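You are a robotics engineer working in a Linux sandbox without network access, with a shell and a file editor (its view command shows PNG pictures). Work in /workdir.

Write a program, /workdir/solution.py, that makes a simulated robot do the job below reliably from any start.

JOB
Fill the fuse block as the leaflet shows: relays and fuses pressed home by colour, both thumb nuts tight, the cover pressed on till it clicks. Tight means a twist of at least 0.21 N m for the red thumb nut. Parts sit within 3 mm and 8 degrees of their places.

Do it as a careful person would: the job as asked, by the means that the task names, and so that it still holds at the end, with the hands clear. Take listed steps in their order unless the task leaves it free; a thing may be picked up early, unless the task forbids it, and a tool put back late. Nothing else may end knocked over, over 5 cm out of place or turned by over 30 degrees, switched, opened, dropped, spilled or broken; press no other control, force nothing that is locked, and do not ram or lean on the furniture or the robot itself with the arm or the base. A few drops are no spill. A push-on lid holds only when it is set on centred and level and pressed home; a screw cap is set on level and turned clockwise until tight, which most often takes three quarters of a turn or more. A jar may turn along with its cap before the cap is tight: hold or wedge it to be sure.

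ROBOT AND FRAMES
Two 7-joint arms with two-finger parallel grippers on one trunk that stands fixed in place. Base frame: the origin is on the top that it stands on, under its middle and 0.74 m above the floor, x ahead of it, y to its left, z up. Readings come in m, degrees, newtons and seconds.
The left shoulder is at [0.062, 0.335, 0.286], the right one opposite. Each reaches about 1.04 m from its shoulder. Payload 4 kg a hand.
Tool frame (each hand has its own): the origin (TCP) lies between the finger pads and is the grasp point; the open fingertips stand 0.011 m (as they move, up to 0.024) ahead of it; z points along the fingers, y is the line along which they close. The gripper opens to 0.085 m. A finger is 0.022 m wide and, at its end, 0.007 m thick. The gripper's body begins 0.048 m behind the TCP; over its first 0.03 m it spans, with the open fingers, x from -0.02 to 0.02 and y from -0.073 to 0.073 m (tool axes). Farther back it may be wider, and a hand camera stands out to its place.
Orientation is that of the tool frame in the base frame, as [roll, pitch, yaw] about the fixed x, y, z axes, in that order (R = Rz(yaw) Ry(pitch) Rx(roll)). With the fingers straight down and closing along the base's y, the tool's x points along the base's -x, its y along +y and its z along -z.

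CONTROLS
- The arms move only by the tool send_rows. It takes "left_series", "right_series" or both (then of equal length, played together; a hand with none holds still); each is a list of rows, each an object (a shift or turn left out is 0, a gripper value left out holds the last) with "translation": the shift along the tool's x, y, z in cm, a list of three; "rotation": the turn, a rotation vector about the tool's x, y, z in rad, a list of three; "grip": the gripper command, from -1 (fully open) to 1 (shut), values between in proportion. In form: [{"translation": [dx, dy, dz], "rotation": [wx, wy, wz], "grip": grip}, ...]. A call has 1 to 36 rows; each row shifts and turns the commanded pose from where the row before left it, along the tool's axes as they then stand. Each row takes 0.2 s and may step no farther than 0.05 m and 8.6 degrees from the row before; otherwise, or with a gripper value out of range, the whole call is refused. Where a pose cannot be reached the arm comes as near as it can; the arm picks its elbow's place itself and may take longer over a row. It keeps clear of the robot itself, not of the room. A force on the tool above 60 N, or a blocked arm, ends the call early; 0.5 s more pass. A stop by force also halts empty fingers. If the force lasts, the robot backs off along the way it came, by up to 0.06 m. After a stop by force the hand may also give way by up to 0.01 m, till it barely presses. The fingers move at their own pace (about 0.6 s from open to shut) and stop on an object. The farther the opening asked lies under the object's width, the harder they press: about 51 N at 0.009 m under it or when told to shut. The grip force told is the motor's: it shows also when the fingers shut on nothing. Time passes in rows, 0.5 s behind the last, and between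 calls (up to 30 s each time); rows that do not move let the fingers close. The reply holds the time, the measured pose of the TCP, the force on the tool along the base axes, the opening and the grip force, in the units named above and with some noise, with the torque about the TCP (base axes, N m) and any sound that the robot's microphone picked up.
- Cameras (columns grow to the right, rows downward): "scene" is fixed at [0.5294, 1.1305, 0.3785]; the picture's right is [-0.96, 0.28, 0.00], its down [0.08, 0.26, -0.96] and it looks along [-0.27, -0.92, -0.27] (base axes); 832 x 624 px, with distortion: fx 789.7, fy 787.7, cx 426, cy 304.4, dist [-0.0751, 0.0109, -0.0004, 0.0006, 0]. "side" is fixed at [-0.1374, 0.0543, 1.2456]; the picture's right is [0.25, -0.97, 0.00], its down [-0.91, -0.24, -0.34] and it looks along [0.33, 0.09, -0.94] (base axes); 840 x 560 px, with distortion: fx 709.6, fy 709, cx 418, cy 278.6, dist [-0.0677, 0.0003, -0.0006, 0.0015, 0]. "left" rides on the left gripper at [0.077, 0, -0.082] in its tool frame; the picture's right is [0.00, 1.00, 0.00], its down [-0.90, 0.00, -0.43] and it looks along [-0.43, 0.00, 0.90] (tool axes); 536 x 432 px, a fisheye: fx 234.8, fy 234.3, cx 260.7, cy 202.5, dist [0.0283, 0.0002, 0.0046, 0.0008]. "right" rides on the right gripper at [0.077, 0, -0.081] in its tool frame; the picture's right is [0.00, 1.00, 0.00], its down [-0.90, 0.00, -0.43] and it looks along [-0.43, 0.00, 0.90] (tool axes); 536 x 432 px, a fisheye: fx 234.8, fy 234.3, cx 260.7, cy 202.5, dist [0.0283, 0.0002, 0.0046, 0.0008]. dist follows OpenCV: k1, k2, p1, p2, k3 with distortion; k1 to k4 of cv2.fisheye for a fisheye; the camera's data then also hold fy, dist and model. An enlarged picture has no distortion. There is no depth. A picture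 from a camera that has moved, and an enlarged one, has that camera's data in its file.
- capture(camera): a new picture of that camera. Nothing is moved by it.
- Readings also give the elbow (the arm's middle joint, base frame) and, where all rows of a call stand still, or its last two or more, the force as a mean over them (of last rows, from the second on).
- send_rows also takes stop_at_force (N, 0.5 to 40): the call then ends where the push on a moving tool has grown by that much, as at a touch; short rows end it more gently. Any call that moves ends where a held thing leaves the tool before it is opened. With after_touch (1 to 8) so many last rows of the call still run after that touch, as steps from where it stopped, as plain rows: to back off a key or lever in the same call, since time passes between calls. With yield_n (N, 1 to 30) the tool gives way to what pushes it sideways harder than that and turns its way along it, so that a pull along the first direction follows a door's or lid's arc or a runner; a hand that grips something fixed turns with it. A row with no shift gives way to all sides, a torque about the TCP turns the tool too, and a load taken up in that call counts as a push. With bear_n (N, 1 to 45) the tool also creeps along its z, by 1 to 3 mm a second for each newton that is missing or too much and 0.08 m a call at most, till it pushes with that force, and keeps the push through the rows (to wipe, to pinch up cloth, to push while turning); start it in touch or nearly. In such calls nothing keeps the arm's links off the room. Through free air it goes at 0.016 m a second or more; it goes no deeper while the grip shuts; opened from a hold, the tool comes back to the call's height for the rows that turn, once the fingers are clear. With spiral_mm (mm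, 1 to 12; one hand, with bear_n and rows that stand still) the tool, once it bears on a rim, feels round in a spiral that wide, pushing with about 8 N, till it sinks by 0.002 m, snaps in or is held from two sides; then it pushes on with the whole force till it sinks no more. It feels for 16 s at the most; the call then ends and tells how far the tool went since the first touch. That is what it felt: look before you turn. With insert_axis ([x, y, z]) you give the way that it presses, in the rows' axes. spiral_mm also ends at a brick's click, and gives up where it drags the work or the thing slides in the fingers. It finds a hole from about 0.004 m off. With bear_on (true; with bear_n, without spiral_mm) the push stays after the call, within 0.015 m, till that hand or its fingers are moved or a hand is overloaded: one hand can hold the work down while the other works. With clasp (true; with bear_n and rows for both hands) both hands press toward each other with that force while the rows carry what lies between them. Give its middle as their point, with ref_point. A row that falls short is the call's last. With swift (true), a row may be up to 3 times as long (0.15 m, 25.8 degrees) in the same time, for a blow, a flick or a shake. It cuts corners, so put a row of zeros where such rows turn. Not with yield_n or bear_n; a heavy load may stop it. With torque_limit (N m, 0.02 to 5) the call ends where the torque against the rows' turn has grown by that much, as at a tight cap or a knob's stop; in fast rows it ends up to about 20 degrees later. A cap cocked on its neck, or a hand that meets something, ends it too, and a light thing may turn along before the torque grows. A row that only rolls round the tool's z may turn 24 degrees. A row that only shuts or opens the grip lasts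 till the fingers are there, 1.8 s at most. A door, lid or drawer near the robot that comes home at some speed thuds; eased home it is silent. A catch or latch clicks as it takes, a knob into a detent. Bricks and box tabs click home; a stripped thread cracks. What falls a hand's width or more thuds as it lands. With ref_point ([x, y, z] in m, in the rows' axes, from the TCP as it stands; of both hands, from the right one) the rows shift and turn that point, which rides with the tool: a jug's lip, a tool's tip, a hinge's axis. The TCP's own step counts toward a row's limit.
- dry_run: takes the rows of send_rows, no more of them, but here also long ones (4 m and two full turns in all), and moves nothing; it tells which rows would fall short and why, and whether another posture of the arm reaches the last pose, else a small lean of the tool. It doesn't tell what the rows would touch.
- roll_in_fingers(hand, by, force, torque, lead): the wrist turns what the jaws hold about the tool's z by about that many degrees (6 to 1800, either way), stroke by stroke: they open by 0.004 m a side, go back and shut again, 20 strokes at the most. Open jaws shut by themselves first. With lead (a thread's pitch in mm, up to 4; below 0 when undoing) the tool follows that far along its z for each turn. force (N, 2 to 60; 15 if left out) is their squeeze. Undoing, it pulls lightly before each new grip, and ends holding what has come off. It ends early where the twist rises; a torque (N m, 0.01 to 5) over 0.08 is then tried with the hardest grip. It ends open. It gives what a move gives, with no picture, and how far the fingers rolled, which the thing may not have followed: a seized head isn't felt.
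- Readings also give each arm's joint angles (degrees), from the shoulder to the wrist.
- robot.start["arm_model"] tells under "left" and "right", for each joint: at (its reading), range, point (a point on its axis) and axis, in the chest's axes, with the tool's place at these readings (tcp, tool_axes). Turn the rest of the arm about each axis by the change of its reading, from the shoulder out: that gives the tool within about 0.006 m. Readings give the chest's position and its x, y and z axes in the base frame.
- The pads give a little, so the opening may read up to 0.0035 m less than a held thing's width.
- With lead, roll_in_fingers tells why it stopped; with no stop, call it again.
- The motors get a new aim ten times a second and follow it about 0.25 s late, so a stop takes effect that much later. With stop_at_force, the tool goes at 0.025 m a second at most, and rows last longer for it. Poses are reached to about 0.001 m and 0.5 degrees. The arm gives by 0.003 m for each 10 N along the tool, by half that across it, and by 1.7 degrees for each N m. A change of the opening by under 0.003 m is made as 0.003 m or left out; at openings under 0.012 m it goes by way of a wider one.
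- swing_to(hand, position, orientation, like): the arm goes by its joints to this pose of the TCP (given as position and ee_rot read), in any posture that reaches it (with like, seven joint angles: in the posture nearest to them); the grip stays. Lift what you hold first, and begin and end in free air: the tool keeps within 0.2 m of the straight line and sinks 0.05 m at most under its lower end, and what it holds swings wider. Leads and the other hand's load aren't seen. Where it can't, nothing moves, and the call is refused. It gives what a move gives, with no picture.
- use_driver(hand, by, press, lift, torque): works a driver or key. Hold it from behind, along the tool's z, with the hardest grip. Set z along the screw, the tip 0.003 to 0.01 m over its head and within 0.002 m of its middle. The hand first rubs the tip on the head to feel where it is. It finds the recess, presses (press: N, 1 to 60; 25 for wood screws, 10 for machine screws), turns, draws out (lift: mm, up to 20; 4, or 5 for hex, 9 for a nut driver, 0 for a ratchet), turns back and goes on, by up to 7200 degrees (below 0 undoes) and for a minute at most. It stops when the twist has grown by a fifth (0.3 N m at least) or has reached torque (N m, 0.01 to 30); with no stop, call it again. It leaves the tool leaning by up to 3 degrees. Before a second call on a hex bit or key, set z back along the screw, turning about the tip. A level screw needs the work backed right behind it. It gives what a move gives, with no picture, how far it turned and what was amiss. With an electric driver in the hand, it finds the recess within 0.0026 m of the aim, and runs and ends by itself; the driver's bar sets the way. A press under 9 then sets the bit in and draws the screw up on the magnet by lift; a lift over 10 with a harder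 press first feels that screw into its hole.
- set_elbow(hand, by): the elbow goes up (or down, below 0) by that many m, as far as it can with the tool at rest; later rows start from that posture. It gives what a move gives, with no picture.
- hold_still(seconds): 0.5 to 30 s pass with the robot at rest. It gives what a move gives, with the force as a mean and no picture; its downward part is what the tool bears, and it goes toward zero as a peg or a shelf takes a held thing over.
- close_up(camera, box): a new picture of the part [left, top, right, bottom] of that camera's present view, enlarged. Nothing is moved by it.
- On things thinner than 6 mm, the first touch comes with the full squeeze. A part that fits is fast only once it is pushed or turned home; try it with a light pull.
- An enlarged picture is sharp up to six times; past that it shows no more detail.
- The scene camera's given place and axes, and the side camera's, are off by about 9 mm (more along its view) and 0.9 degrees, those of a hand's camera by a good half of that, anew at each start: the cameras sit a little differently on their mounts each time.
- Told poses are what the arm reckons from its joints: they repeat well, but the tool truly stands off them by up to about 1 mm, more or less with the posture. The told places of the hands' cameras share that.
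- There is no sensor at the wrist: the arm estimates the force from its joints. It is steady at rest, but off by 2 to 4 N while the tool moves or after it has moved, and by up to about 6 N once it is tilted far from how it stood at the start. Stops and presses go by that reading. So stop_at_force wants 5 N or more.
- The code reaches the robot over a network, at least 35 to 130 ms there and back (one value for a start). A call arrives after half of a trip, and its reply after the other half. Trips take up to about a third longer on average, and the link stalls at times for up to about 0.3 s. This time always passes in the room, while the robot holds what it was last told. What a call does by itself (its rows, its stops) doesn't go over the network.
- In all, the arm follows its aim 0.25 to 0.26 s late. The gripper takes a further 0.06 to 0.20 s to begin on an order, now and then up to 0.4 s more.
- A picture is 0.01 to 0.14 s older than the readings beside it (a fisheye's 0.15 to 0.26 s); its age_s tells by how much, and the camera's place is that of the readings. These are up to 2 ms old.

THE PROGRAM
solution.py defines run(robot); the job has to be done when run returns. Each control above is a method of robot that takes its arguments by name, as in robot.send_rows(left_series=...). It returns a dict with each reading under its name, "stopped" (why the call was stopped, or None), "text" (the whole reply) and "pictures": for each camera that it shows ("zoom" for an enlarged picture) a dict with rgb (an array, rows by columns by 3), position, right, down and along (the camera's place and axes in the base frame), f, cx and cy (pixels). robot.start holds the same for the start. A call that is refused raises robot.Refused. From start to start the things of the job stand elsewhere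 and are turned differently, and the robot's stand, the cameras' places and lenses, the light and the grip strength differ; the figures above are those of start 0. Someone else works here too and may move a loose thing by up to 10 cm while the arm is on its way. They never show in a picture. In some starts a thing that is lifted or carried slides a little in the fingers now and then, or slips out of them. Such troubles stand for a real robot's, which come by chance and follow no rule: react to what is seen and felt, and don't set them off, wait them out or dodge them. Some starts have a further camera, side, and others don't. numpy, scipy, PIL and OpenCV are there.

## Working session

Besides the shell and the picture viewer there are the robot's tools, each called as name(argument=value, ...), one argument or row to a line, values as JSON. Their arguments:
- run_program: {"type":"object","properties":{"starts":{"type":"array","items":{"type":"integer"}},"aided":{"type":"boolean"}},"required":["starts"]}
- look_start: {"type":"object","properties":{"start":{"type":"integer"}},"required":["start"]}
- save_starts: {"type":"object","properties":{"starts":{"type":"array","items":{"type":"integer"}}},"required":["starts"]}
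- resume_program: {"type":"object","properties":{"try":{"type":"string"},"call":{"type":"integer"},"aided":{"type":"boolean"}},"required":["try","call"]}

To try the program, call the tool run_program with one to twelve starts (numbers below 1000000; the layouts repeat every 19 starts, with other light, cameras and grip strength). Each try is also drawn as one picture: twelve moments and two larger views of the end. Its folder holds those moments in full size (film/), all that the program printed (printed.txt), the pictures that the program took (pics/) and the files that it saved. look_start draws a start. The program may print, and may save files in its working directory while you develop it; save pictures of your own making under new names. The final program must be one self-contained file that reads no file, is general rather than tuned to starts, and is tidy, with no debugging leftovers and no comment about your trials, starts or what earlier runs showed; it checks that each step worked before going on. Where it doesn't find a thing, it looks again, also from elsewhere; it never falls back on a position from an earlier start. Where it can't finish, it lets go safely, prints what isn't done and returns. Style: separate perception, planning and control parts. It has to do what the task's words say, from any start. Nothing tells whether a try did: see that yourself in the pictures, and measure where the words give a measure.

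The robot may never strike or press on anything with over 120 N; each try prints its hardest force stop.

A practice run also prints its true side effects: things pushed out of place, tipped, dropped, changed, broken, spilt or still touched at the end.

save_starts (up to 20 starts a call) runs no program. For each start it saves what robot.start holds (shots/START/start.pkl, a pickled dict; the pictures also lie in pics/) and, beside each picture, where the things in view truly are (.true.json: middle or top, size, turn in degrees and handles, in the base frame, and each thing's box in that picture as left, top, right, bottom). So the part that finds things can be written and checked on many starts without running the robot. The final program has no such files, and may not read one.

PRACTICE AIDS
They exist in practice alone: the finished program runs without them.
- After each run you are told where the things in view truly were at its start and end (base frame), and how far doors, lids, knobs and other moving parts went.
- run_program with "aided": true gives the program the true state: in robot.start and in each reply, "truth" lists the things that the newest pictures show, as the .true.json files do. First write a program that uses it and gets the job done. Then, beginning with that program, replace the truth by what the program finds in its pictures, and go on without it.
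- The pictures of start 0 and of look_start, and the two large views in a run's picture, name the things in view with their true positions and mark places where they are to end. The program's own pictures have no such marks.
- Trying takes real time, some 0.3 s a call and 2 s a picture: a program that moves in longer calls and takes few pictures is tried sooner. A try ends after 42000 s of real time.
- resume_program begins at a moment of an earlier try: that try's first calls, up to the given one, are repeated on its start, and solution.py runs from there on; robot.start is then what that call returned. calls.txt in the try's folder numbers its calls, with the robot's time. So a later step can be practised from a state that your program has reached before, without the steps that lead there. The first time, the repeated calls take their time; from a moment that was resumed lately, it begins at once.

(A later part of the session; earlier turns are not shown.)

```bash
cd /workdir && ls && wc -l src/*
```

```text
bak
base.py
build.py
cal14.npy
dev
dim.py
dump.py
dv.py
final.py
kin.py
kin2.py
lg
lib.py
meas.py
mont.py
old
pics
py
runs
scenes
shots
showv.py
solution.py
src
start0
sweep.py
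v
    29 src/00_head.py
    71 src/10_frames.py
   249 src/20_things.py
    23 src/22_hand.py
    92 src/30_view.py
   143 src/32_fit.py
   130 src/34_overview.py
    80 src/36_slots.py
   299 src/38_parts.py
    33 src/39_scene.py
    93 src/40_kin.py
   138 src/42_route.py
   284 src/44_grips.py
   154 src/60_control.py
   181 src/70_survey.py
   152 src/72_handling.py
   125 src/74_fitting.py
    64 src/80_job.py
  2340 total
```

```bash
cd /workdir && cat dev/t_blade.py && ./lg 016 | tail -60
```

```text
def _test(J):
    arm=J.arms[1]; seat=[s for s in SEATS if s.kind is BLADE][0]
    pose,_=J.planner.seating(arm,seat,arm.load_grip); goal=arm.block@pose
    def at(dx,dy,h): return shift(dx*MM,dy*MM,0)@tool_for(arm,goal,h*MM)
    def rep(tag):
        d=(arm.load_in_place.pose-goal)[:3,3]/MM
        note('R',tag,'at',d.round(2),'tilt',np.degrees(rotation_of(arm.pose@invert(at(0,0,0)))).round(2),'F',arm.read('force'),arm.link.reading.get('right_mean force'),arm.read('wrist_torque'))
    arm.swing(stance(arm,at(0,0,12)))
    for dx,dy in [(0,y) for y in (-2.5,-1.8,-1.2,-0.6,0,0.6,1.2,1.8,2.5,3.2)]+[(x,0) for x in (-1.5,-1,-0.5,0.5,1,1.5)]:
        arm.swing(Stance(arm,at(dx,dy,10),arm.joints,0)); arm.follow([at(dx,dy,8.5)]*3); rep(f'{dx},{dy} free')
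        arm.follow([arm.aim]*9,bear_n=5); rep(f'{dx},{dy} bear')
        arm.swing(Stance(arm,arm.pose,arm.joints,0)); arm.follow([shift(z=4*MM)@arm.aim,shift(z=7*MM)@arm.aim])
    measure_load(arm,[arm])
#400 t1001 v0 R 0,-2.5 free at [ 0.15 -2.11  8.93] tilt [ 0.04 -0.1  -0.01] F [-0.9, -0.1, 0.7] [-0.96, -0.08, 0.69] [-0.02, -0.05, 0.17]
#401 t1003 v0     send_rows right bear_n=5 F [-0.5, -1.4, 5.3] w 0.0052
#401 t1003 v0 R 0,-2.5 bear at [-0.05 -1.65  5.43] tilt [ 0.14 -0.1  -0.01] F [-0.5, -1.4, 5.3] [-0.43, -0.77, 3.94] [-0.06, 0.07, 0.28]
#405 t1007 v0 R 0,-1.8 free at [ 0.35 -1.71  8.13] tilt [ 0.04 -0.1  -0.01] F [1.1, 1.0, 1.0] [0.81, 0.95, 1.11] [-0.11, 0.16, 0.2]
#406 t1009 v0     send_rows right bear_n=5 F [-0.7, -0.6, 5.6] w 0.0052
#406 t1009 v0 R 0,-1.8 bear at [ 0.35 -1.1   5.53] tilt [ 0.24 -0.1  -0.01] F [-0.7, -0.6, 5.6] [-0.38, 0.01, 3.61] [-0.05, 0.01, 0.25]
#410 t1013 v0 R 0,-1.2 free at [ 0.45 -1.51  8.43] tilt [ 0.04 -0.1  -0.01] F [1.4, 1.2, 1.2] [1.8, 0.99, 1.44] [-0.15, 0.35, 0.18]
#411 t1015 v0     send_rows right bear_n=5 F [-0.5, 0.1, 4.7] w 0.0052
#411 t1015 v0 R 0,-1.2 bear at [ 0.55 -0.8   5.43] tilt [ 0.24 -0.1  -0.01] F [-0.5, 0.1, 4.7] [-0.02, 0.38, 3.14] [-0.1, -0.05, 0.13]
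#415 t1019 v0 R 0,-0.6 free at [-0.55 -0.71  8.53] tilt [ 0.04 -0.1  -0.01] F [0.0, 1.5, 0.1] [0.02, 1.44, 0.17] [-0.09, 0.01, 0.2]
#416 t1022 v0     send_rows right bear_n=5 F [0.4, -0.7, 5.1] w 0.0052
#416 t1022 v0 R 0,-0.6 bear at [-0.05 -0.15  5.23] tilt [ 0.14 -0.1  -0.01] F [0.4, -0.7, 5.1] [0.43, -0.43, 4.19] [-0.11, 0.14, 0.27]
#420 t1025 v0 R 0,0 free at [ 0.35 -0.11  8.43] tilt [ 0.04 -0.1  -0.01] F [-0.5, -0.4, 1.0] [-0.28, -0.38, 1.03] [0.1, -0.01, 0.19]
#421 t1028 v0     send_rows right bear_n=5 F [-0.8, -1.0, 5.2] w 0.0052
#421 t1028 v0 R 0,0 bear at [-0.05  0.25  5.63] tilt [ 0.14 -0.1  -0.01] F [-0.8, -1.0, 5.2] [-0.94, -0.66, 3.83] [-0.09, 0.06, 0.21]
#425 t1031 v0 R 0,0.6 free at [0.45 0.59 8.53] tilt [ 0.04 -0.1  -0.01] F [0.1, -0.5, 2.0] [0.11, -0.5, 1.6] [0.14, 0.12, 0.12]
#426 t1034 v0     send_rows right bear_n=5 F [-0.1, -1.2, 5.8] w 0.0052
#426 t1034 v0 R 0,0.6 bear at [-0.15  1.35  5.63] tilt [ 0.14 -0.1  -0.01] F [-0.1, -1.2, 5.8] [0.06, -0.58, 3.77] [0.0, 0.16, 0.11]
#430 t1037 v0 R 0,1.2 free at [0.15 1.39 8.63] tilt [ 0.04 -0.1  -0.01] F [-0.1, 1.0, 0.6] [-0.07, 0.68, 0.53] [-0.07, 0.0, 0.19]
#431 t1040 v0     send_rows right bear_n=5 F [-0.5, -0.2, 5.1] w 0.0052
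#431 t1040 v0 R 0,1.2 bear at [0.15 1.85 5.83] tilt [ 0.14 -0.1  -0.01] F [-0.5, -0.2, 5.1] [-0.32, 0.03, 4.38] [-0.1, -0.03, 0.09]
#435 t1043 v0 R 0,1.8 free at [-0.05  1.99  8.23] tilt [ 0.04 -0.1  -0.01] F [0.3, 0.2, 1.7] [0.42, 0.53, 1.82] [0.05, 0.1, 0.33]
#436 t1046 v0     send_rows right bear_n=5 F [0.5, 0.1, 4.9] w 0.0052
#436 t1046 v0 R 0,1.8 bear at [-0.15  2.45  5.63] tilt [ 0.14 -0.1  -0.01] F [0.5, 0.1, 4.9] [0.52, 0.38, 3.7] [-0.05, 0.15, 0.28]
#440 t1050 v0 R 0,2.5 free at [-0.35  2.35  9.23] tilt [ 0.14 -0.1  -0.01] F [0.2, 0.2, 1.6] [0.26, 0.21, 1.28] [-0.02, 0.16, 0.13]
#441 t1052 v0     send_rows right bear_n=5 F [-0.7, -0.3, 4.9] w 0.0052
#441 t1052 v0 R 0,2.5 bear at [-0.05  2.79  6.03] tilt [ 0.04 -0.1  -0.01] F [-0.7, -0.3, 4.9] [-0.56, -0.2, 4.01] [0.03, 0.07, 0.24]
#445 t1056 v0 R 0,3.2 free at [0.25 3.09 8.73] tilt [ 0.04 -0.1  -0.01] F [1.7, 0.1, 0.3] [1.61, 0.03, 0.45] [-0.02, 0.31, 0.15]
#446 t1058 v0     send_rows right bear_n=5 F [2.3, -0.7, 4.8] w 0.0052
#446 t1058 v0 R 0,3.2 bear at [0.15 3.49 5.13] tilt [ 0.04 -0.1  -0.01] F [2.3, -0.7, 4.8] [2.06, -0.77, 4.29] [0.01, 0.41, 0.13]
#450 t1062 v0 R -1.5,0 free at [-1.45 -0.01  8.83] tilt [ 0.04 -0.1  -0.01] F [0.5, 0.9, 0.2] [0.5, 0.88, 0.17] [-0.13, 0.16, 0.17]
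#451 t1064 v0     send_rows right bear_n=5 F [0.0, -1.0, 5.4] w 0.0052
#451 t1064 v0 R -1.5,0 bear at [-0.9   0.49  6.13] tilt [ 0.04 -0.2  -0.01] F [0.0, -1.0, 5.4] [-0.03, -0.7, 4.56] [-0.05, -0.07, 0.22]
#455 t1068 v0 R -1,0 free at [-0.95  0.09  8.93] tilt [ 0.04 -0.1  -0.01] F [0.1, 1.4, 1.0] [0.12, 1.4, 0.95] [-0.16, 0.05, 0.14]
#456 t1070 v0     send_rows right bear_n=5 F [0.1, -0.3, 4.8] w 0.0052
#456 t1070 v0 R -1,0 bear at [-0.55  0.55  6.03] tilt [ 0.14 -0.1  -0.01] F [0.1, -0.3, 4.8] [0.18, 0.07, 3.84] [-0.18, 0.1, 0.18]
#460 t1074 v0 R -0.5,0 free at [-0.35  0.49  8.13] tilt [ 0.04 -0.1  -0.01] F [1.7, 0.2, 0.1] [1.41, 0.04, -0.17] [0.01, 0.4, 0.16]
#461 t1076 v0     send_rows right bear_n=5 F [0.4, -1.0, 4.6] w 0.0052
#461 t1076 v0 R -0.5,0 bear at [-0.75  0.75  5.63] tilt [ 0.14 -0.1  -0.01] F [0.4, -1.0, 4.6] [0.46, -0.66, 3.9] [-0.04, 0.3, 0.27]
#465 t1080 v0 R 0.5,0 free at [0.75 0.19 9.13] tilt [ 0.04 -0.1  -0.01] F [0.2, 0.4, 0.1] [0.2, 0.4, 0.06] [-0.08, 0.08, 0.11]
#466 t1082 v0     send_rows right bear_n=5 F [-0.6, -1.4, 5.2] w 0.0052
#466 t1082 v0 R 0.5,0 bear at [0.09 0.65 5.43] tilt [ 0.14  0.   -0.01] F [-0.6, -1.4, 5.2] [-0.32, -1.0, 4.1] [-0.07, 0.24, 0.24]
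#470 t1086 v0 R 1,0 free at [1.15 0.29 8.23] tilt [ 0.04 -0.1  -0.01] F [0.7, 0.2, 2.5] [0.25, 0.05, 2.38] [-0.05, 0.24, 0.1]
#471 t1088 v0     send_rows right bear_n=5 F [-0.6, -0.9, 5.2] w 0.0052
#471 t1088 v0 R 1,0 bear at [0.34 0.75 5.43] tilt [ 0.14  0.1  -0.01] F [-0.6, -0.9, 5.2] [-0.14, -0.36, 3.37] [0.0, 0.39, 0.15]
#475 t1092 v0 R 1.5,0 free at [ 1.45 -0.21  8.63] tilt [ 0.04 -0.1  -0.01] F [0.5, 0.3, 0.6] [0.45, 0.38, 0.58] [-0.12, 0.21, 0.08]
#476 t1094 v0     send_rows right bear_n=5 F [-0.8, 1.3, 4.7] w 0.0052
#476 t1094 v0 R 1.5,0 bear at [0.64 0.45 5.23] tilt [ 0.14  0.1  -0.01] F [-0.8, 1.3, 4.7] [-0.45, 1.15, 4.01] [-0.2, 0.22, 0.14]
#479 t1096 v1 measure_load right 1 moved [-0.2 -0.4 -0. ] ang 0.8 q 0.84
#479 t1096 v1       held err [ 0.3 -0.1  1.5] tilt 3/1
#479 t1096 v1 END real 633 cpu 1
```

```bash
cd /workdir && cat src/00_head.py src/10_frames.py src/20_things.py src/22_hand.py
```

```text
"""Fill the fuse block as its leaflet shows, with two arms and their hand cameras.

The parts of the program, in order: frames, the shapes of the things, perception,
planning, control and the job. Lengths are in metres (in millimetres where they are
multiplied by MM), angles in degrees and poses are 4 x 4 matrices in the base frame.
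"""
import contextlib
import functools
import itertools
import re
from collections import Counter
from dataclasses import dataclass, field, replace

import cv2
import numpy as np
from scipy.optimize import least_squares
from scipy.spatial import cKDTree
from scipy.spatial.transform import Rotation

MM = 1e-3
UP = np.array([0.0, 0.0, 1.0])


class Setback(Exception):
    """A step did not work out; it can be tried again after a new look."""


class Refusal(Setback):
    """The robot would not do a call, and nothing has moved."""
# ======================================================================================
# Frames
# ======================================================================================

def frame(position=(0, 0, 0), axes=np.eye(3)):
    pose = np.eye(4)
    pose[:3, :3], pose[:3, 3] = axes, position
    return pose


def shift(x=0.0, y=0.0, z=0.0):
    return frame((x, y, z))


def turn(axis, degrees):
    i, j = {'x': (1, 2), 'y': (2, 0), 'z': (0, 1)}[axis]
    c, s = np.cos(np.radians(degrees)), np.sin(np.radians(degrees))
    pose = np.eye(4)
    pose[i, i], pose[i, j], pose[j, i], pose[j, j] = c, -s, s, c
    return pose


def twist(motion):
    """The pose for a shift (first three numbers) and a rotation vector in radians."""
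    return frame(motion[:3], cv2.Rodrigues(np.array(motion[3:], float))[0])


def invert(pose):
    return frame(-pose[:3, 3] @ pose[:3, :3], pose[:3, :3].T)


def carry(pose, points):
    return np.asarray(points) @ pose[:3, :3].T + pose[:3, 3]


def rotation_of(pose):
    return Rotation.from_matrix(pose[:3, :3]).as_rotvec()


def heading_of(pose):
    return np.degrees(np.arctan2(pose[1, 0], pose[0, 0]))


def gap_between(a, b):
    """Distance and angle between two poses."""
    step = invert(a) @ b
    return np.linalg.norm(step[:3, 3]), np.degrees(np.linalg.norm(rotation_of(step)))


def between(a, b, share):
    step = invert(a) @ b
    return a @ twist(np.r_[step[:3, 3], rotation_of(step)] * share)


def straight(a, b, stride=0.04, swivel=8.0):
    """Poses on the straight way from a to b, the last being b."""
    distance, angle = gap_between(a, b)
    count = int(max(1, np.ceil(distance / stride), np.ceil(angle / swivel)))
    return [between(a, b, (i + 1) / count) for i in range(count)]


def unit(vectors):
    return vectors / np.maximum(np.linalg.norm(vectors, axis=-1, keepdims=True), 1e-12)


def downward(position, yaw, lean=0.0):
    """A tool pose with the fingers down and the camera on the side that yaw points to.

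    A positive lean tips the fingers towards the camera's side.
    """
    return frame(position) @ turn('z', yaw) @ turn('x', 180) @ turn('y', lean)
# ======================================================================================
# The shapes of the things
# ======================================================================================

class Solid:
    """A convex outline in the x-y plane, drawn out along z and then placed. Sizes in mm.

    Its role is 'body' (in the thing's colour), 'metal' or 'mark' (only seen, no bulk).
    """

    def __init__(self, outline, low, high, role='body', rounding=0.0, place=np.eye(4)):
        self.role, self.rounding = role, rounding * MM
        self.round = len(outline) > 8
        self.rings = [carry(place, np.c_[outline, np.full(len(outline), z)] * MM)
                      for z in (low, high)]
        self.axis = place[:3, 2]
        self.sides = unit(np.cross(np.roll(self.rings[0], -1, 0) - self.rings[0], self.axis))
        normals = np.vstack([self.sides, -self.axis, self.axis])
        anchors = np.vstack([self.rings[0], self.rings[0][0], self.rings[1][0]])
        self.planes = np.c_[normals, -(normals * anchors).sum(1)]

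    def edges(self):
        """Each edge's ends, the normals of its two faces and whether it shows as a crease."""
        bottom, top = self.rings
        for i, side in enumerate(self.sides):
            following = (i + 1) % len(self.sides)
            if self.role == 'mark':
                yield top[i], top[following], self.axis, self.axis, True
                continue
            yield top[i], top[following], side, self.axis, True
            yield bottom[i], bottom[following], side, -self.axis, True
            yield bottom[i], top[i], side, self.sides[i - 1], not self.round


def box(width, depth, low, high, x=0.0, y=0.0, **more):
    corners = np.array([[-1, -1], [1, -1], [1, 1], [-1, 1]])
    return Solid(corners * [width / 2, depth / 2] + [x, y], low, high, **more)


def disc(diameter, low, high, x=0.0, y=0.0, **more):
    angles = np.arange(24) * np.pi / 12
    return Solid(np.c_[np.cos(angles), np.sin(angles)] * diameter / 2 + [x, y], low, high, **more)


def pin(width, length, x=0.0, y=0.0, heading=0):
    half, end = width / 2, width / 2 - 0.75
    outline = [(-half, 0.2), (-half, 1.4 - length), (-end, -length),
               (end, -length), (half, 1.4 - length), (half, 0.2)]
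    place = shift(x * MM, y * MM) @ turn('z', heading) @ turn('x', 90)
    return Solid(outline, -0.35, 0.35, 'metal', place=place)


class Shape:
    """Some solids, with points along their edges that pictures can be matched against."""

    def __init__(self, solids, spacing=2.0):
        self.solids = solids
        bulk = [solid for solid in solids if solid.role != 'mark']
        count = max(len(solid.planes) for solid in bulk)
        self.planes = np.array([np.resize(solid.planes, (count, 4)) for solid in bulk])
        self.is_body = np.array([solid.role == 'body' for solid in bulk])
        self.corners = np.vstack([ring for solid in bulk for ring in solid.rings])
        body = np.vstack([ring for solid in bulk if solid.role == 'body' for ring in solid.rings])
        self.body_corners, self.low, self.high = body, body.min(0), body.max(0)
        self.middle = (self.low + self.high) / 2
        self.radius = np.linalg.norm(self.corners - self.middle, axis=1).max()
        samples = []
        for solid in solids:
            owner = bulk.index(solid) if solid in bulk else -1
            for start, end, first, second, creased in solid.edges():
                length = np.linalg.norm(end - start)
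                count = int(np.ceil(length / (spacing * MM)))
                inset = solid.rounding * (first + second) / (1 + first @ second)
                samples += [(start + (end - start) * (i + 0.5) / count, inset, (end - start) / length,
                             first, second, solid.rounding, length / count, creased, owner)
                            for i in range(count)]
        (points, insets, self.tangents, self.firsts, self.seconds, self.roundings, self.lengths,
         self.creased, self.owners) = map(np.array, zip(*samples))
        self.cores = points - insets    # the centres of the edges' roundings
        self.skeleton = np.vstack([self.corners, points[self.owners >= 0]])
        self.bounds = self.corners.min(0), self.corners.max(0)

    def distances(self, points):
        """At least how far the points (in the shape's frame) are from it; inside is negative."""
        return (self.planes[..., :3] @ points.T + self.planes[..., 3:]).max(1).min(0)

    def crossings(self, points, eye, grown=0.0):
        """Where the line from each point (0) to the eye (1) enters and leaves each solid."""
        at_point = points @ self.planes[..., :3].transpose(0, 2, 1) + self.planes[:, None, :, 3] - grown
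        change = (self.planes[..., :3] @ eye + self.planes[..., 3] - grown)[:, None] - at_point
        share = -at_point / np.where(np.abs(change) < 1e-12, 1e-12, change)
        return (np.where(change <= -1e-12, share, -np.inf).max(2),
                np.where(change > -1e-12, share, np.inf).min(2))


@dataclass(frozen=True, eq=False)
class Kind:
    """A sort of part. Its frame lies in the middle of its body's underside, z up when fitted."""
    name: str
    shape: Shape
    colours: tuple
    rests: tuple        # the ways in which it can lie on a level top
    twins: tuple        # turns about z after which it fits just as well
    hold_depth: float   # how far below its top the fingertips go to fit it
    engage: float       # how far above its seat it first meets the block

    @property
    def size(self):
        return self.shape.high - self.shape.low

    def attitudes(self):
        """Its rests at all headings that look different, each standing on the level z = 0."""
        found = {}
        for rest, heading in itertools.product(self.rests, range(0, 360, 15)):
            pose = turn('z', heading) @ rest
            corners = carry(pose, self.shape.body_corners if rest is UPRIGHT else self.shape.corners)
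            pose = frame([*-carry(pose, self.shape.middle)[:2], -corners[:, 2].min()]) @ pose
            looks = frozenset(map(tuple, np.round(carry(pose, self.shape.corners) / MM, 1) + 0.0))
            found.setdefault(looks, pose)
        return list(found.values())


def fuse_solids(width, depth, height, head, pitch, pin_width, pin_length):
    return [box(width, depth, 0, height - head + 0.5, rounding=0.3),
            box(width + 0.95, depth + 0.9, height - head, height, rounding=0.3),
            pin(pin_width, pin_length, -pitch), pin(pin_width, pin_length, pitch)]


UPRIGHT, HEAD_DOWN = np.eye(4), turn('x', 180)
ON_FACE, ON_EDGE = turn('x', 90), turn('y', 90)
RELAY_PINS = ((0, 7.9, 0), (-8.3, 0, 90), (8.3, 0, 90), (0, -8.3, 90))
RELAY_STRIPE = (21.5, 3.8, 9.6)     # length, width and distance from the middle

RELAY = Kind('relay', Shape([box(27.8, 27.8, 0, 25, rounding=1.2),
                             box(*RELAY_STRIPE[:2], 24, 25.1, y=RELAY_STRIPE[2], role='mark'),
                             *(pin(6.3, 11, *place) for place in RELAY_PINS)]),
             ('black', 'grey', 'green'),
             (UPRIGHT, HEAD_DOWN, *(ON_FACE @ turn('z', roll) for roll in (0, 90, 180, 270))),
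             (0,), 15 * MM, 11 * MM)
MAXI = Kind('maxi fuse', Shape(fuse_solids(28.2, 8.0, 21.6, 2.5, 8.13, 8.0, 12.6)),
            ('orange', 'blue', 'green', 'red'), (UPRIGHT, ON_FACE, ON_EDGE, HEAD_DOWN),
            (0, 180), 12 * MM, 12.6 * MM)
BLADE = Kind('blade fuse', Shape(fuse_solids(18.2, 4.2, 12.2, 1.9, 4.6, 5.2, 6.4), 1.5),
             ('red', 'blue', 'beige', 'yellow', 'green'), (UPRIGHT, ON_FACE, ON_EDGE, HEAD_DOWN),
             (0, 180), 7.5 * MM, 6.4 * MM)
MAIN = Kind('main fuse', Shape([box(28.5, 16.5, 0, 11.2, rounding=0.8),
                                box(67.2, 16, 5.2, 6.2, role='metal'),
                                *(disc(8.5, 5, 6.3, x, role='mark') for x in (-25.05, 25.05))]),
            ('teal',), (UPRIGHT, ON_FACE, HEAD_DOWN), (0, 180), 9 * MM, 18 * MM)
NUT = Kind('thumb nut', Shape([disc(27.6, 8, 18, rounding=0.6), disc(16, 0, 8.5),
                               disc(8.5, 17, 18.1, role='mark'),
                               disc(9.5, -1, 0.1, role='mark', place=HEAD_DOWN)]),
           ('red',), (UPRIGHT, HEAD_DOWN, ON_FACE, turn('x', 125)),
           tuple(range(0, 360, 30)), 9 * MM, 17 * MM)
COVER = Kind('cover', Shape([box(70.5, 12.5, 55, 76, rounding=1.5),
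                             box(263.8, 148.8, 0, 55.5, role='metal')], 5),
             ('black',), (UPRIGHT,), (0, 180), 17 * MM, 12 * MM)
LOOSE_KINDS = (MAIN, NUT, RELAY, MAXI, BLADE)


@dataclass(frozen=True, eq=False)
class Seat:
    """A place on the block: what belongs there, and its pose in the block's frame."""
    label: str
    kind: Kind
    colour: str
    pose: np.ndarray

    def __str__(self):
        return f'{self.colour} {self.kind.name} ({self.label})'


def seat_row(kind, fillings, first, pitch, y, z):
    return [Seat(label, kind, colour, shift((first + i * pitch) * MM, y * MM, z * MM))
            for i, (label, colour) in enumerate(fillings)]


# The block's frame lies on the bench under the middle relay socket, with x along the rows
# and y towards the connector. The seats are in the order of the leaflet's steps.
SEATS = (
    seat_row(MAIN, [('125 A', 'teal')], 80.5, 0, -81, 39)
    + seat_row(NUT, [('inner stud', 'red'), ('outer stud', 'red')], 55.45, 50.1, -81, 45.3)
    + seat_row(RELAY, [('MAIN', 'black'), ('FUEL', 'grey'), ('FAN', 'green'),
                       ('START', 'black'), ('SPARK', 'grey')], -95, 47.5, 0, 48)
    + seat_row(MAXI, [('40 A', 'orange'), ('60 A', 'blue'), ('30 A', 'green'), ('50 A', 'red')],
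               -102, 38.65, -58.3, 49.4)
    + seat_row(BLADE, [('10 A', 'red'), ('15 A', 'blue'), ('5 A', 'beige'), ('20 A', 'yellow'),
                       ('15 A', 'blue'), ('30 A', 'green')], -108, 25.8, -95.05, 43.4)
    + seat_row(COVER, [('top', 'black')], 0, 0, -45, 22.5))

# For each kind of socket: its size and where its slots are, in mm.
SOCKETS = {RELAY: ((32.4, 32.4), [place[:2] for place in RELAY_PINS]),
           MAXI: ((32.8, 14.7), [(-8.13, 0), (8.13, 0)]),
           BLADE: ((22.4, 12.2), [(-4.6, 0), (4.6, 0)])}
SLOTS = np.vstack([carry(seat.pose, np.c_[SOCKETS[seat.kind][1], [-0.77] * len(SOCKETS[seat.kind][1])] * MM)
                   for seat in SEATS if seat.kind in SOCKETS])


def block_solids():
    solids = [box(250, 138.5, 22, 34, y=-45), box(264.4, 149.7, 0, 22.5, y=-45),
              box(68, 24, 2, 20.5, y=41.5), box(22, 24, 0, 7, -100, 40), box(22, 24, 0, 7, 100, 40)]
    for seat in SEATS:
        x, y, z = seat.pose[:3, 3] / MM
        if seat.kind in SOCKETS:
            solids.append(box(*SOCKETS[seat.kind][0], 33, z, x, y))
        elif seat.kind is NUT:
            solids += [disc(18, 33, 44.3, x, y), disc(7.7, 43, 61, x, y)]
    return solids


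BLOCK = Shape(block_solids(), 6)
STUDS = Shape([solid for solid in BLOCK.solids if solid.round])
TRAY_TOP = 18 * MM
TRAY_PLACES = [(kind, shift(*np.array([first + i * pitch, y, z]) * MM))
               for kind, count, first, pitch, y, z in ((RELAY, 5, -95.5, 47.6, 57.7, 18), (MAXI, 4, -99.7, 42, 0, 18),
                                                       (BLADE, 6, -103.7, 29, -56, 18), (MAIN, 1, 83.2, 0, 7.9, 23))
               for i in range(count)]
TRAY = Shape([box(255, 167, 0, 18, rounding=1), disc(7, 17, 26, 74, -31), disc(7, 17, 26, 105.8, -60.5),
              box(10, 26, 17, 29, 58.2, 8), box(10, 26, 17, 29, 108.2, 8)], 6)


# The leaflet stands like a tent behind its front edge, which runs along x.
LEAFLET = Shape([Solid([(0, 0), (260, 0), (170, 245)], -220, 220,
                       place=frame(axes=np.array([[0, 0, 1], [1, 0, 0], [0, 1, 0]])))], 10)
TRUNK = Shape([disc(104, 0, 45), box(72, 72, 40, 90), box(200, 56, 86, 107, -25),
               disc(46, 0, 800, place=shift(z=0.1) @ turn('y', -12))], 8)
ARM_BASE = Shape([disc(106, 0, 345)], 10)


@dataclass(eq=False)
class Part:
    """A thing that has been seen, and how well its shape matched the pictures."""
    kind: Kind
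    colour: str
    pose: np.ndarray
    quality: float = 0.0
    views: list = field(default_factory=list)   # the newest ones that show it at this pose

    @property
    def middle(self):
        return carry(self.pose, self.kind.shape.middle)

    @property
    def body(self):
        return self.kind.shape, self.pose

    def __str__(self):
        return f'{self.colour} {self.kind.name}'
def tip_reach(opening):
    """How far the fingertips stand ahead of the tool's origin."""
    return np.sqrt(0.0571 ** 2 - (opening / 2 - 0.0049) ** 2) - 0.0325


def hand_shape(opening):
    return hand_shape_in_steps(round(opening / (0.5 * MM)))


@functools.cache
def hand_shape_in_steps(half_millimetres):
    """The gripper, its camera and the wrist in the tool's frame."""
    gap = half_millimetres / 4
    tip = tip_reach(2 * gap * MM) / MM
    solids = [box(40, 80, -95, -48), disc(84, -170, -80), disc(92, -300, -170),
              box(42, 46, -118, -76, 79), box(50, 92, -178, -132, 62), box(24, 50, -128, -78, -48)]
    for side in (turn('z', 0), turn('z', 180)):
        sideways = side @ frame(axes=np.array([[0, 0, 1], [1, 0, 0], [0, 1, 0]]))
        knuckle = [(gap, tip - 40), (12, -62), (45, -75), (min(gap + 55, 73), tip - 88), (gap + 28, tip - 40)]
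        solids += [box(22, 7, tip - 37.5, tip, y=gap + 3.5, place=side),
                   box(15, 7, tip - 42, tip - 6, y=gap + 10, place=side),
                   Solid(knuckle, -19.5, 19.5, place=sideways)]
    return Shape(solids, 4)
```

```bash
cd /workdir && cat src/60_control.py src/74_fitting.py src/80_job.py
```

```text
# ======================================================================================
# Control: one arm with its gripper and camera
# ======================================================================================

class Link:
    """The robot and its newest readings."""

    def __init__(self, robot):
        self.robot = robot
        self.reading = robot.start
        self.clicks = 0     # how many snaps and clicks have been heard
        self.busy = None    # the arm that moved last

    def act(self, control, **arguments):
        try:
            self.reading = getattr(self.robot, control)(**arguments)
        except self.robot.Refused as refusal:
            raise Refusal(f'{control} was refused: {refusal}') from None
        self.clicks += bool(re.search(r'heard:.*(snap|click)', self.reading['text']))
        return self.reading


class Arm:
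    """One arm. It keeps track of the pose that it was last told, from which rows count."""
    WIDE_OPEN = 0.085

    def __init__(self, link, side):
        start = link.robot.start
        chest = frame(start['chest position'], np.array(start['chest axes']).T)
        self.link, self.side, self.partner = link, side, None
        self.outward = 1 if side == 'left' else -1
        self.chain = Chain(start['arm_model'][side], chest)
        self.aim = self.pose
        self.mount, self.gains = NOMINAL_MOUNT, np.ones(3)
        self.block = None       # the block's pose as this arm reckons it
        self.load = None        # the part in the fingers, with its pose in the tool's frame
        self.load_width = 0.0

    def read(self, name):
        return self.link.reading[f'{self.side}_{name}']

    @property
    def pose(self):
        axes = Rotation.from_euler('xyz', self.read('ee_rot'), degrees=True).as_matrix()
        return frame(self.read('position'), axes)

    @property
    def joints(self):
        return np.array(self.read('joint angles'))

    @property
    def opening(self):
        return self.read('opening')

    @property
    def holding(self):
        return self.load is not None and self.opening > 2 * MM

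    @property
    def load_grip(self):
        return Grip(invert(self.load.pose), self.load_width)

    @property
    def load_in_place(self):
        return replace(self.load, pose=self.pose @ self.load.pose)

    def bodies(self, pose):
        """The hand and what it holds, with the tool at a pose."""
        held = [(self.load.kind.shape, pose @ self.load.pose)] if self.load else []
        return [(hand_shape(self.opening), pose), *held]

    def rows_for(self, poses):
        moves = [invert(a) @ b for a, b in zip([self.aim] + poses, poses)]
        return [{'translation': (move[:3, 3] * 100).tolist(),
                 'rotation': rotation_of(move).tolist()} for move in moves]

    def follow(self, poses, opening=None, **options):
        """Send the tool through the poses; returns why it was stopped, or None."""
        self.link.busy = self
        for first in range(0, len(poses), 36):
            batch = poses[first:first + 36]
            rows = self.rows_for(batch)
            if opening is not None:
                rows[0]['grip'] = float(np.clip(1 - 2 * opening / self.WIDE_OPEN, -1, 1))
            stopped = self.link.act('send_rows', **{f'{self.side}_series': rows}, **options)['stopped']
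            distance, angle = gap_between(batch[-1], self.pose)
            self.aim = self.pose if stopped or distance > 4 * MM or angle > 2 else batch[-1]
            if stopped:
                return stopped
        return None

    def slide(self, goal, stride=0.04, rest=0, **options):
        """Go straight to a pose that has to be reached."""
        stopped = self.follow(straight(self.aim, goal, stride) + [goal] * rest, **options)
        if stopped or self.aim is not goal and gap_between(self.aim, goal)[0] > MM:
            raise Setback(f'the {self.side} hand did not get through: {stopped or "it fell short"}')

    def withdraw(self, direction, distance):
        """Draw the hand back, slowly at first, and come to rest."""
        clear, back = (frame(length * direction) @ self.aim for length in (15 * MM, max(distance, 20 * MM)))
        self.follow(straight(self.aim, clear, 6 * MM) + straight(clear, back, 0.02) + [back] * 2)

    @contextlib.contextmanager
    def reaching_in(self, way_out):
        """Whatever happens meanwhile, the hand comes back afterwards in a direction."""
        start = self.aim
        try:
            yield
        finally:
            self.withdraw(way_out, (start - self.aim)[:3, 3] @ way_out)

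    def bear(self, force, seconds, **options):
        """Push straight down with a force, and leave off again; returns the pose that the tool got to."""
        self.follow([self.aim] * round(seconds / 0.2), bear_n=force, insert_axis=(-self.aim[2, :3]).tolist(), **options)
        self.swing(Stance(self, self.pose, self.joints, 0))
        return self.aim

    def roll(self, degrees, torque, lead):
        """Turn what is between the jaws, stroke by stroke; tells whether the twist rose to the torque."""
        reply = self.link.act('roll_in_fingers', hand=self.side, by=degrees, force=15, torque=torque, lead=lead)
        self.swing(Stance(self, self.pose, self.joints, 0))
        return 'rose to the torque' in reply['text']

    def grip(self, opening):
        self.follow([self.aim], opening)

    def settle(self):
        """Stand still until a picture no longer lags behind the readings."""
        self.follow([self.aim] * 2)

    def swing(self, goal):
        self.link.busy = self
        angles = Rotation.from_matrix(goal.pose[:3, :3]).as_euler('xyz', degrees=True)
        stopped = self.link.act('swing_to', hand=self.side, position=goal.pose[:3, 3].tolist(),
                                orientation=angles.tolist(), like=goal.joints.tolist())['stopped']
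        self.aim = self.pose if stopped else goal.pose
        if stopped:
            raise Setback(f'the {self.side} arm was stopped: {stopped}')

    def view_of(self, picture):
        view = View(picture, self.pose, self.mount, self.opening, self.gains)
        view.hands.append((hand_shape(self.partner.opening), self.partner.pose))
        return view

    def wide_view(self):
        return self.view_of(self.link.robot.capture(camera=self.side)['pictures'][self.side])

    def close_view(self, target, width):
        """An enlarged picture, about that wide at the target."""
        whole = self.view_of(self.link.robot.start['pictures'][self.side])
        half = max(whole.focal[0] * np.arctan(width / 2 / np.linalg.norm(target - whole.eye)), 24)
        middle = np.clip(whole.project(target), half, whole.size - 1 - half)
        window = np.r_[middle - half, middle + half].round().astype(int).tolist()
        return self.view_of(self.link.robot.close_up(camera=self.side, box=window)['pictures']['zoom'])
# ======================================================================================
# Control: putting parts into their seats
# ======================================================================================

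NUT_TORQUE = 0.3    # N m; tight is 0.21
NUT_PITCH = 1.25    # mm
HOME = 3 * MM       # how far over its seat a part may seem to be when it is home


class Fitter:
    """Sets the part in a hand into its seat, makes it fast and checks that it is."""

    def __init__(self, scene, planner, mover, handler):
        self.scene, self.planner, self.mover, self.handler = scene, planner, mover, handler

    def fit(self, arm, seat):
        misses = 0
        for _ in range(6):
            pose = self.hover(arm, seat)
            with arm.reaching_in(upward(arm.aim)):
                goal = self.line_up(arm, seat, pose)
                clicks = arm.link.clicks
                if goal is not None and self.enter(arm, seat, goal, feel=misses > 0):
                    part = replace(arm.load, pose=goal)
                    tight = seat.kind is NUT and self.tighten(arm)
                    arm.grip(arm.load_width + RELEASE)
                    arm.load = None
                    break
            misses += goal is not None
            if misses == 3:
                self.planner.tried.append(tool_for(arm, goal, 0))
                raise Setback(f'the {arm.load} does not go in')
            if seat.kind is not COVER:
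                self.handler.inspect(arm)
        else:
            raise Setback(f'the {arm.load} does not stay put in the fingers')
        self.confirm(arm, seat, part, fast=tight or seat.kind is MAIN or arm.link.clicks > clicks)

    def hover(self, arm, seat):
        """Carry the part over its seat; returns the pose on the block that it is to end in."""
        pose, _ = self.planner.seating(arm, seat, arm.load_grip)
        if pose is None:
            raise Setback(f'the {arm.side} arm cannot seat the {arm.load} as it is held')
        self.mover.go(stance(arm, tool_for(arm, arm.block @ pose, HOVER)))
        check_hold(arm)
        return pose

    @staticmethod
    def line_up(arm, seat, pose):
        """See the part and its seat in one view. Returns the pose to end in; None if the part has slid."""
        goal = arm.block @ pose
        arm.slide(tool_for(arm, goal, seat.kind.engage + 12 * MM), 0.02, rest=2)
        view, unmoved = measure_load(arm, [arm], 0.11)
        block = local_block(view, arm.block, goal[:3, 3])
        note('line_up', seat.label, arm.side, 'lean %.0f' % np.degrees(np.arccos(-arm.pose[2, 2])), 'block', None if block is None else ((block - arm.block)[:3, 3] / MM).round(1))
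        return first_of(block, arm.block) @ pose if unmoved else None

    @staticmethod
    def enter(arm, seat, goal, feel):
        """Lower the part into its seat, and press it home if it is a push fit. Tells whether it went in."""
        kind, clicks = seat.kind, arm.link.clicks

        def push(force, seconds, **options):
            height = (arm.bear(force, seconds, **options) @ arm.load.pose - goal)[2, 3]
            note('pushed', force, 'h %.1f' % (height / MM), ((arm.load_in_place.pose - goal)[:2, 3] / MM).round(1))
            check_hold(arm)
            return height < kind.engage - 2.5 * MM

        arm.slide(tool_for(arm, goal, kind.engage + 3 * MM), 4 * MM, rest=1, stop_at_force=TOUCH)
        inside = push(10, 1.8)
        if not inside and (feel or kind is not BLADE):
            inside = push(12, 2.0, spiral_mm=4)
        if kind in (MAIN, NUT) or not inside and kind is not BLADE:
            return inside
        for force in (30, 45):
            if arm.link.clicks == clicks:
                inside = push(force, 2.0)
        return inside or arm.link.clicks > clicks

    @staticmethod
    def tighten(arm):
        """Tells whether the nut was run down until it was tight."""
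        return any(arm.roll(1800, NUT_TORQUE, NUT_PITCH) for _ in range(6))

    def confirm(self, arm, seat, part, fast):
        """Look whether a part that has been let go is home; a push fit that is not gets pressed on its top."""
        seen = self.look_at(arm, part)
        if seen is not None and seat.kind not in (MAIN, NUT) and (not fast or (seen - part.pose)[2, 3] > HOME):
            self.press_top(arm, replace(part, pose=seen))
            seen, fast = self.look_at(arm, part), True
        if seen is None:
            raise Setback(f'the {part} is not in its seat')
        if not fast or (seen - part.pose)[2, 3] > HOME:
            self.scene.loose.append(replace(part, pose=seen))
            raise Setback(f'the {part} is not home')
        self.scene.fitted[seat] = part

    def look_at(self, arm, part):
        """The pose in which a part stands in its seat, or None if it is not there."""
        shape, bodies, views = part.kind.shape, self.scene.bodies(), [close_look(arm, part, 0.08)]
        poses = [fit_pose(shape, shift(z=lift) @ part.pose, views, (0.5, 0.5, 2, 3, 3, 1), bodies)
                 for lift in np.arange(0, part.kind.engage, 2.5 * MM)]
        pose, quality = best_of(shape, poses, views, bodies)
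        note('look_at', part, 'off', ((pose - part.pose)[:3, 3] / MM).round(1), 'ang %.1f q %.2f' % (gap_between(pose, part.pose)[1], quality))
        return pose if quality > 0.5 else None

    @staticmethod
    def press_top(arm, part):
        """Press on a part's top with the tips of the shut fingers."""
        top = carry(part.pose, [0, 0, part.kind.shape.high[2]])
        lower_end = np.clip(-arm.aim[2, 0] / 0.1, -1, 1) * (PAD_WIDTH / 2 - 2 * MM)
        touching = frame(top, arm.aim[:3, :3]) @ shift(x=-lower_end, z=-tip_reach(0))
        arm.grip(0)
        with arm.reaching_in(upward(touching)):
            arm.slide(above(touching, 15 * MM), 0.02)
            arm.slide(above(touching, 3 * MM), 4 * MM, rest=1, stop_at_force=TOUCH)
            arm.bear(10, 1.0)
            arm.bear(45, 2.4)
        arm.grip(part.kind.size[1] + 2 * RELEASE)
        arm.settle()


def tool_for(arm, goal, height):
    """The tool's pose with the part in the hand at some height over a goal."""
    return shift(z=height) @ goal @ invert(arm.load.pose)
# ======================================================================================
# The job
# ======================================================================================

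class Job:
    """Fills the seats in the leaflet's order, trying each again after a setback."""
    ATTEMPTS = 8

    def __init__(self, robot):
        self.link = Link(robot)
        self.arms = left, right = Arm(self.link, 'left'), Arm(self.link, 'right')
        left.partner, right.partner = right, left
        self.scene = Scene([(TRUNK, UPRIGHT), *((ARM_BASE, shift(*arm.chain.shoulder[:2])) for arm in self.arms)])
        self.mover, self.planner = Mover(self.arms, self.scene), Planner(self.arms, self.scene)
        self.surveyor = Surveyor(self.arms, self.scene, self.mover)
        self.handler = Handler(self.scene, self.planner, self.mover, self.surveyor)
        self.fitter = Fitter(self.scene, self.planner, self.mover, self.handler)

    def do(self):
        if self.persist('survey', self.surveyor.begin):
            for seat in SEATS:
                if all(other in self.scene.fitted for other in beneath(seat)):
                    self.persist(str(seat), functools.partial(self.fill, seat))
                    self.persist(str(seat), functools.partial(self.empty_hands, seat))
        self.persist('hands', self.clear_hands)
        undone = [str(seat) for seat in SEATS if seat not in self.scene.fitted]
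        print('Not done: ' + ', '.join(undone) if undone else 'The fuse block is filled and covered.')

    def persist(self, label, step):
        """Tells whether a step worked out in one of its attempts."""
        for _ in range(self.ATTEMPTS):
            try:
                step()
                return True
            except Setback as setback:
                print(f'{label}: {setback}')
        return False

    def fill(self, seat):
        trouble_spot = self.link.busy.pose[:3, 3]
        self.empty_hands(seat)
        if self.surveyor.find(seat, trouble_spot):
            self.fitter.fit(self.handler.fetch(seat), seat)
        else:
            print(f'{seat}: no such part is to be seen')

    def empty_hands(self, seat):
        for arm in self.arms:
            if arm.holding:
                self.handler.set_down(arm, seat)
            arm.load = None

    def clear_hands(self):
        for arm in self.arms:
            self.mover.go(self.mover.home(arm))


def beneath(seat):
    """The seats that have to be filled before a seat can be."""
    return [other for other in SEATS[:SEATS.index(seat)] if seat.kind is COVER or seat.kind is NUT and other.kind is MAIN]


def run(robot):
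    Job(robot).do()
```

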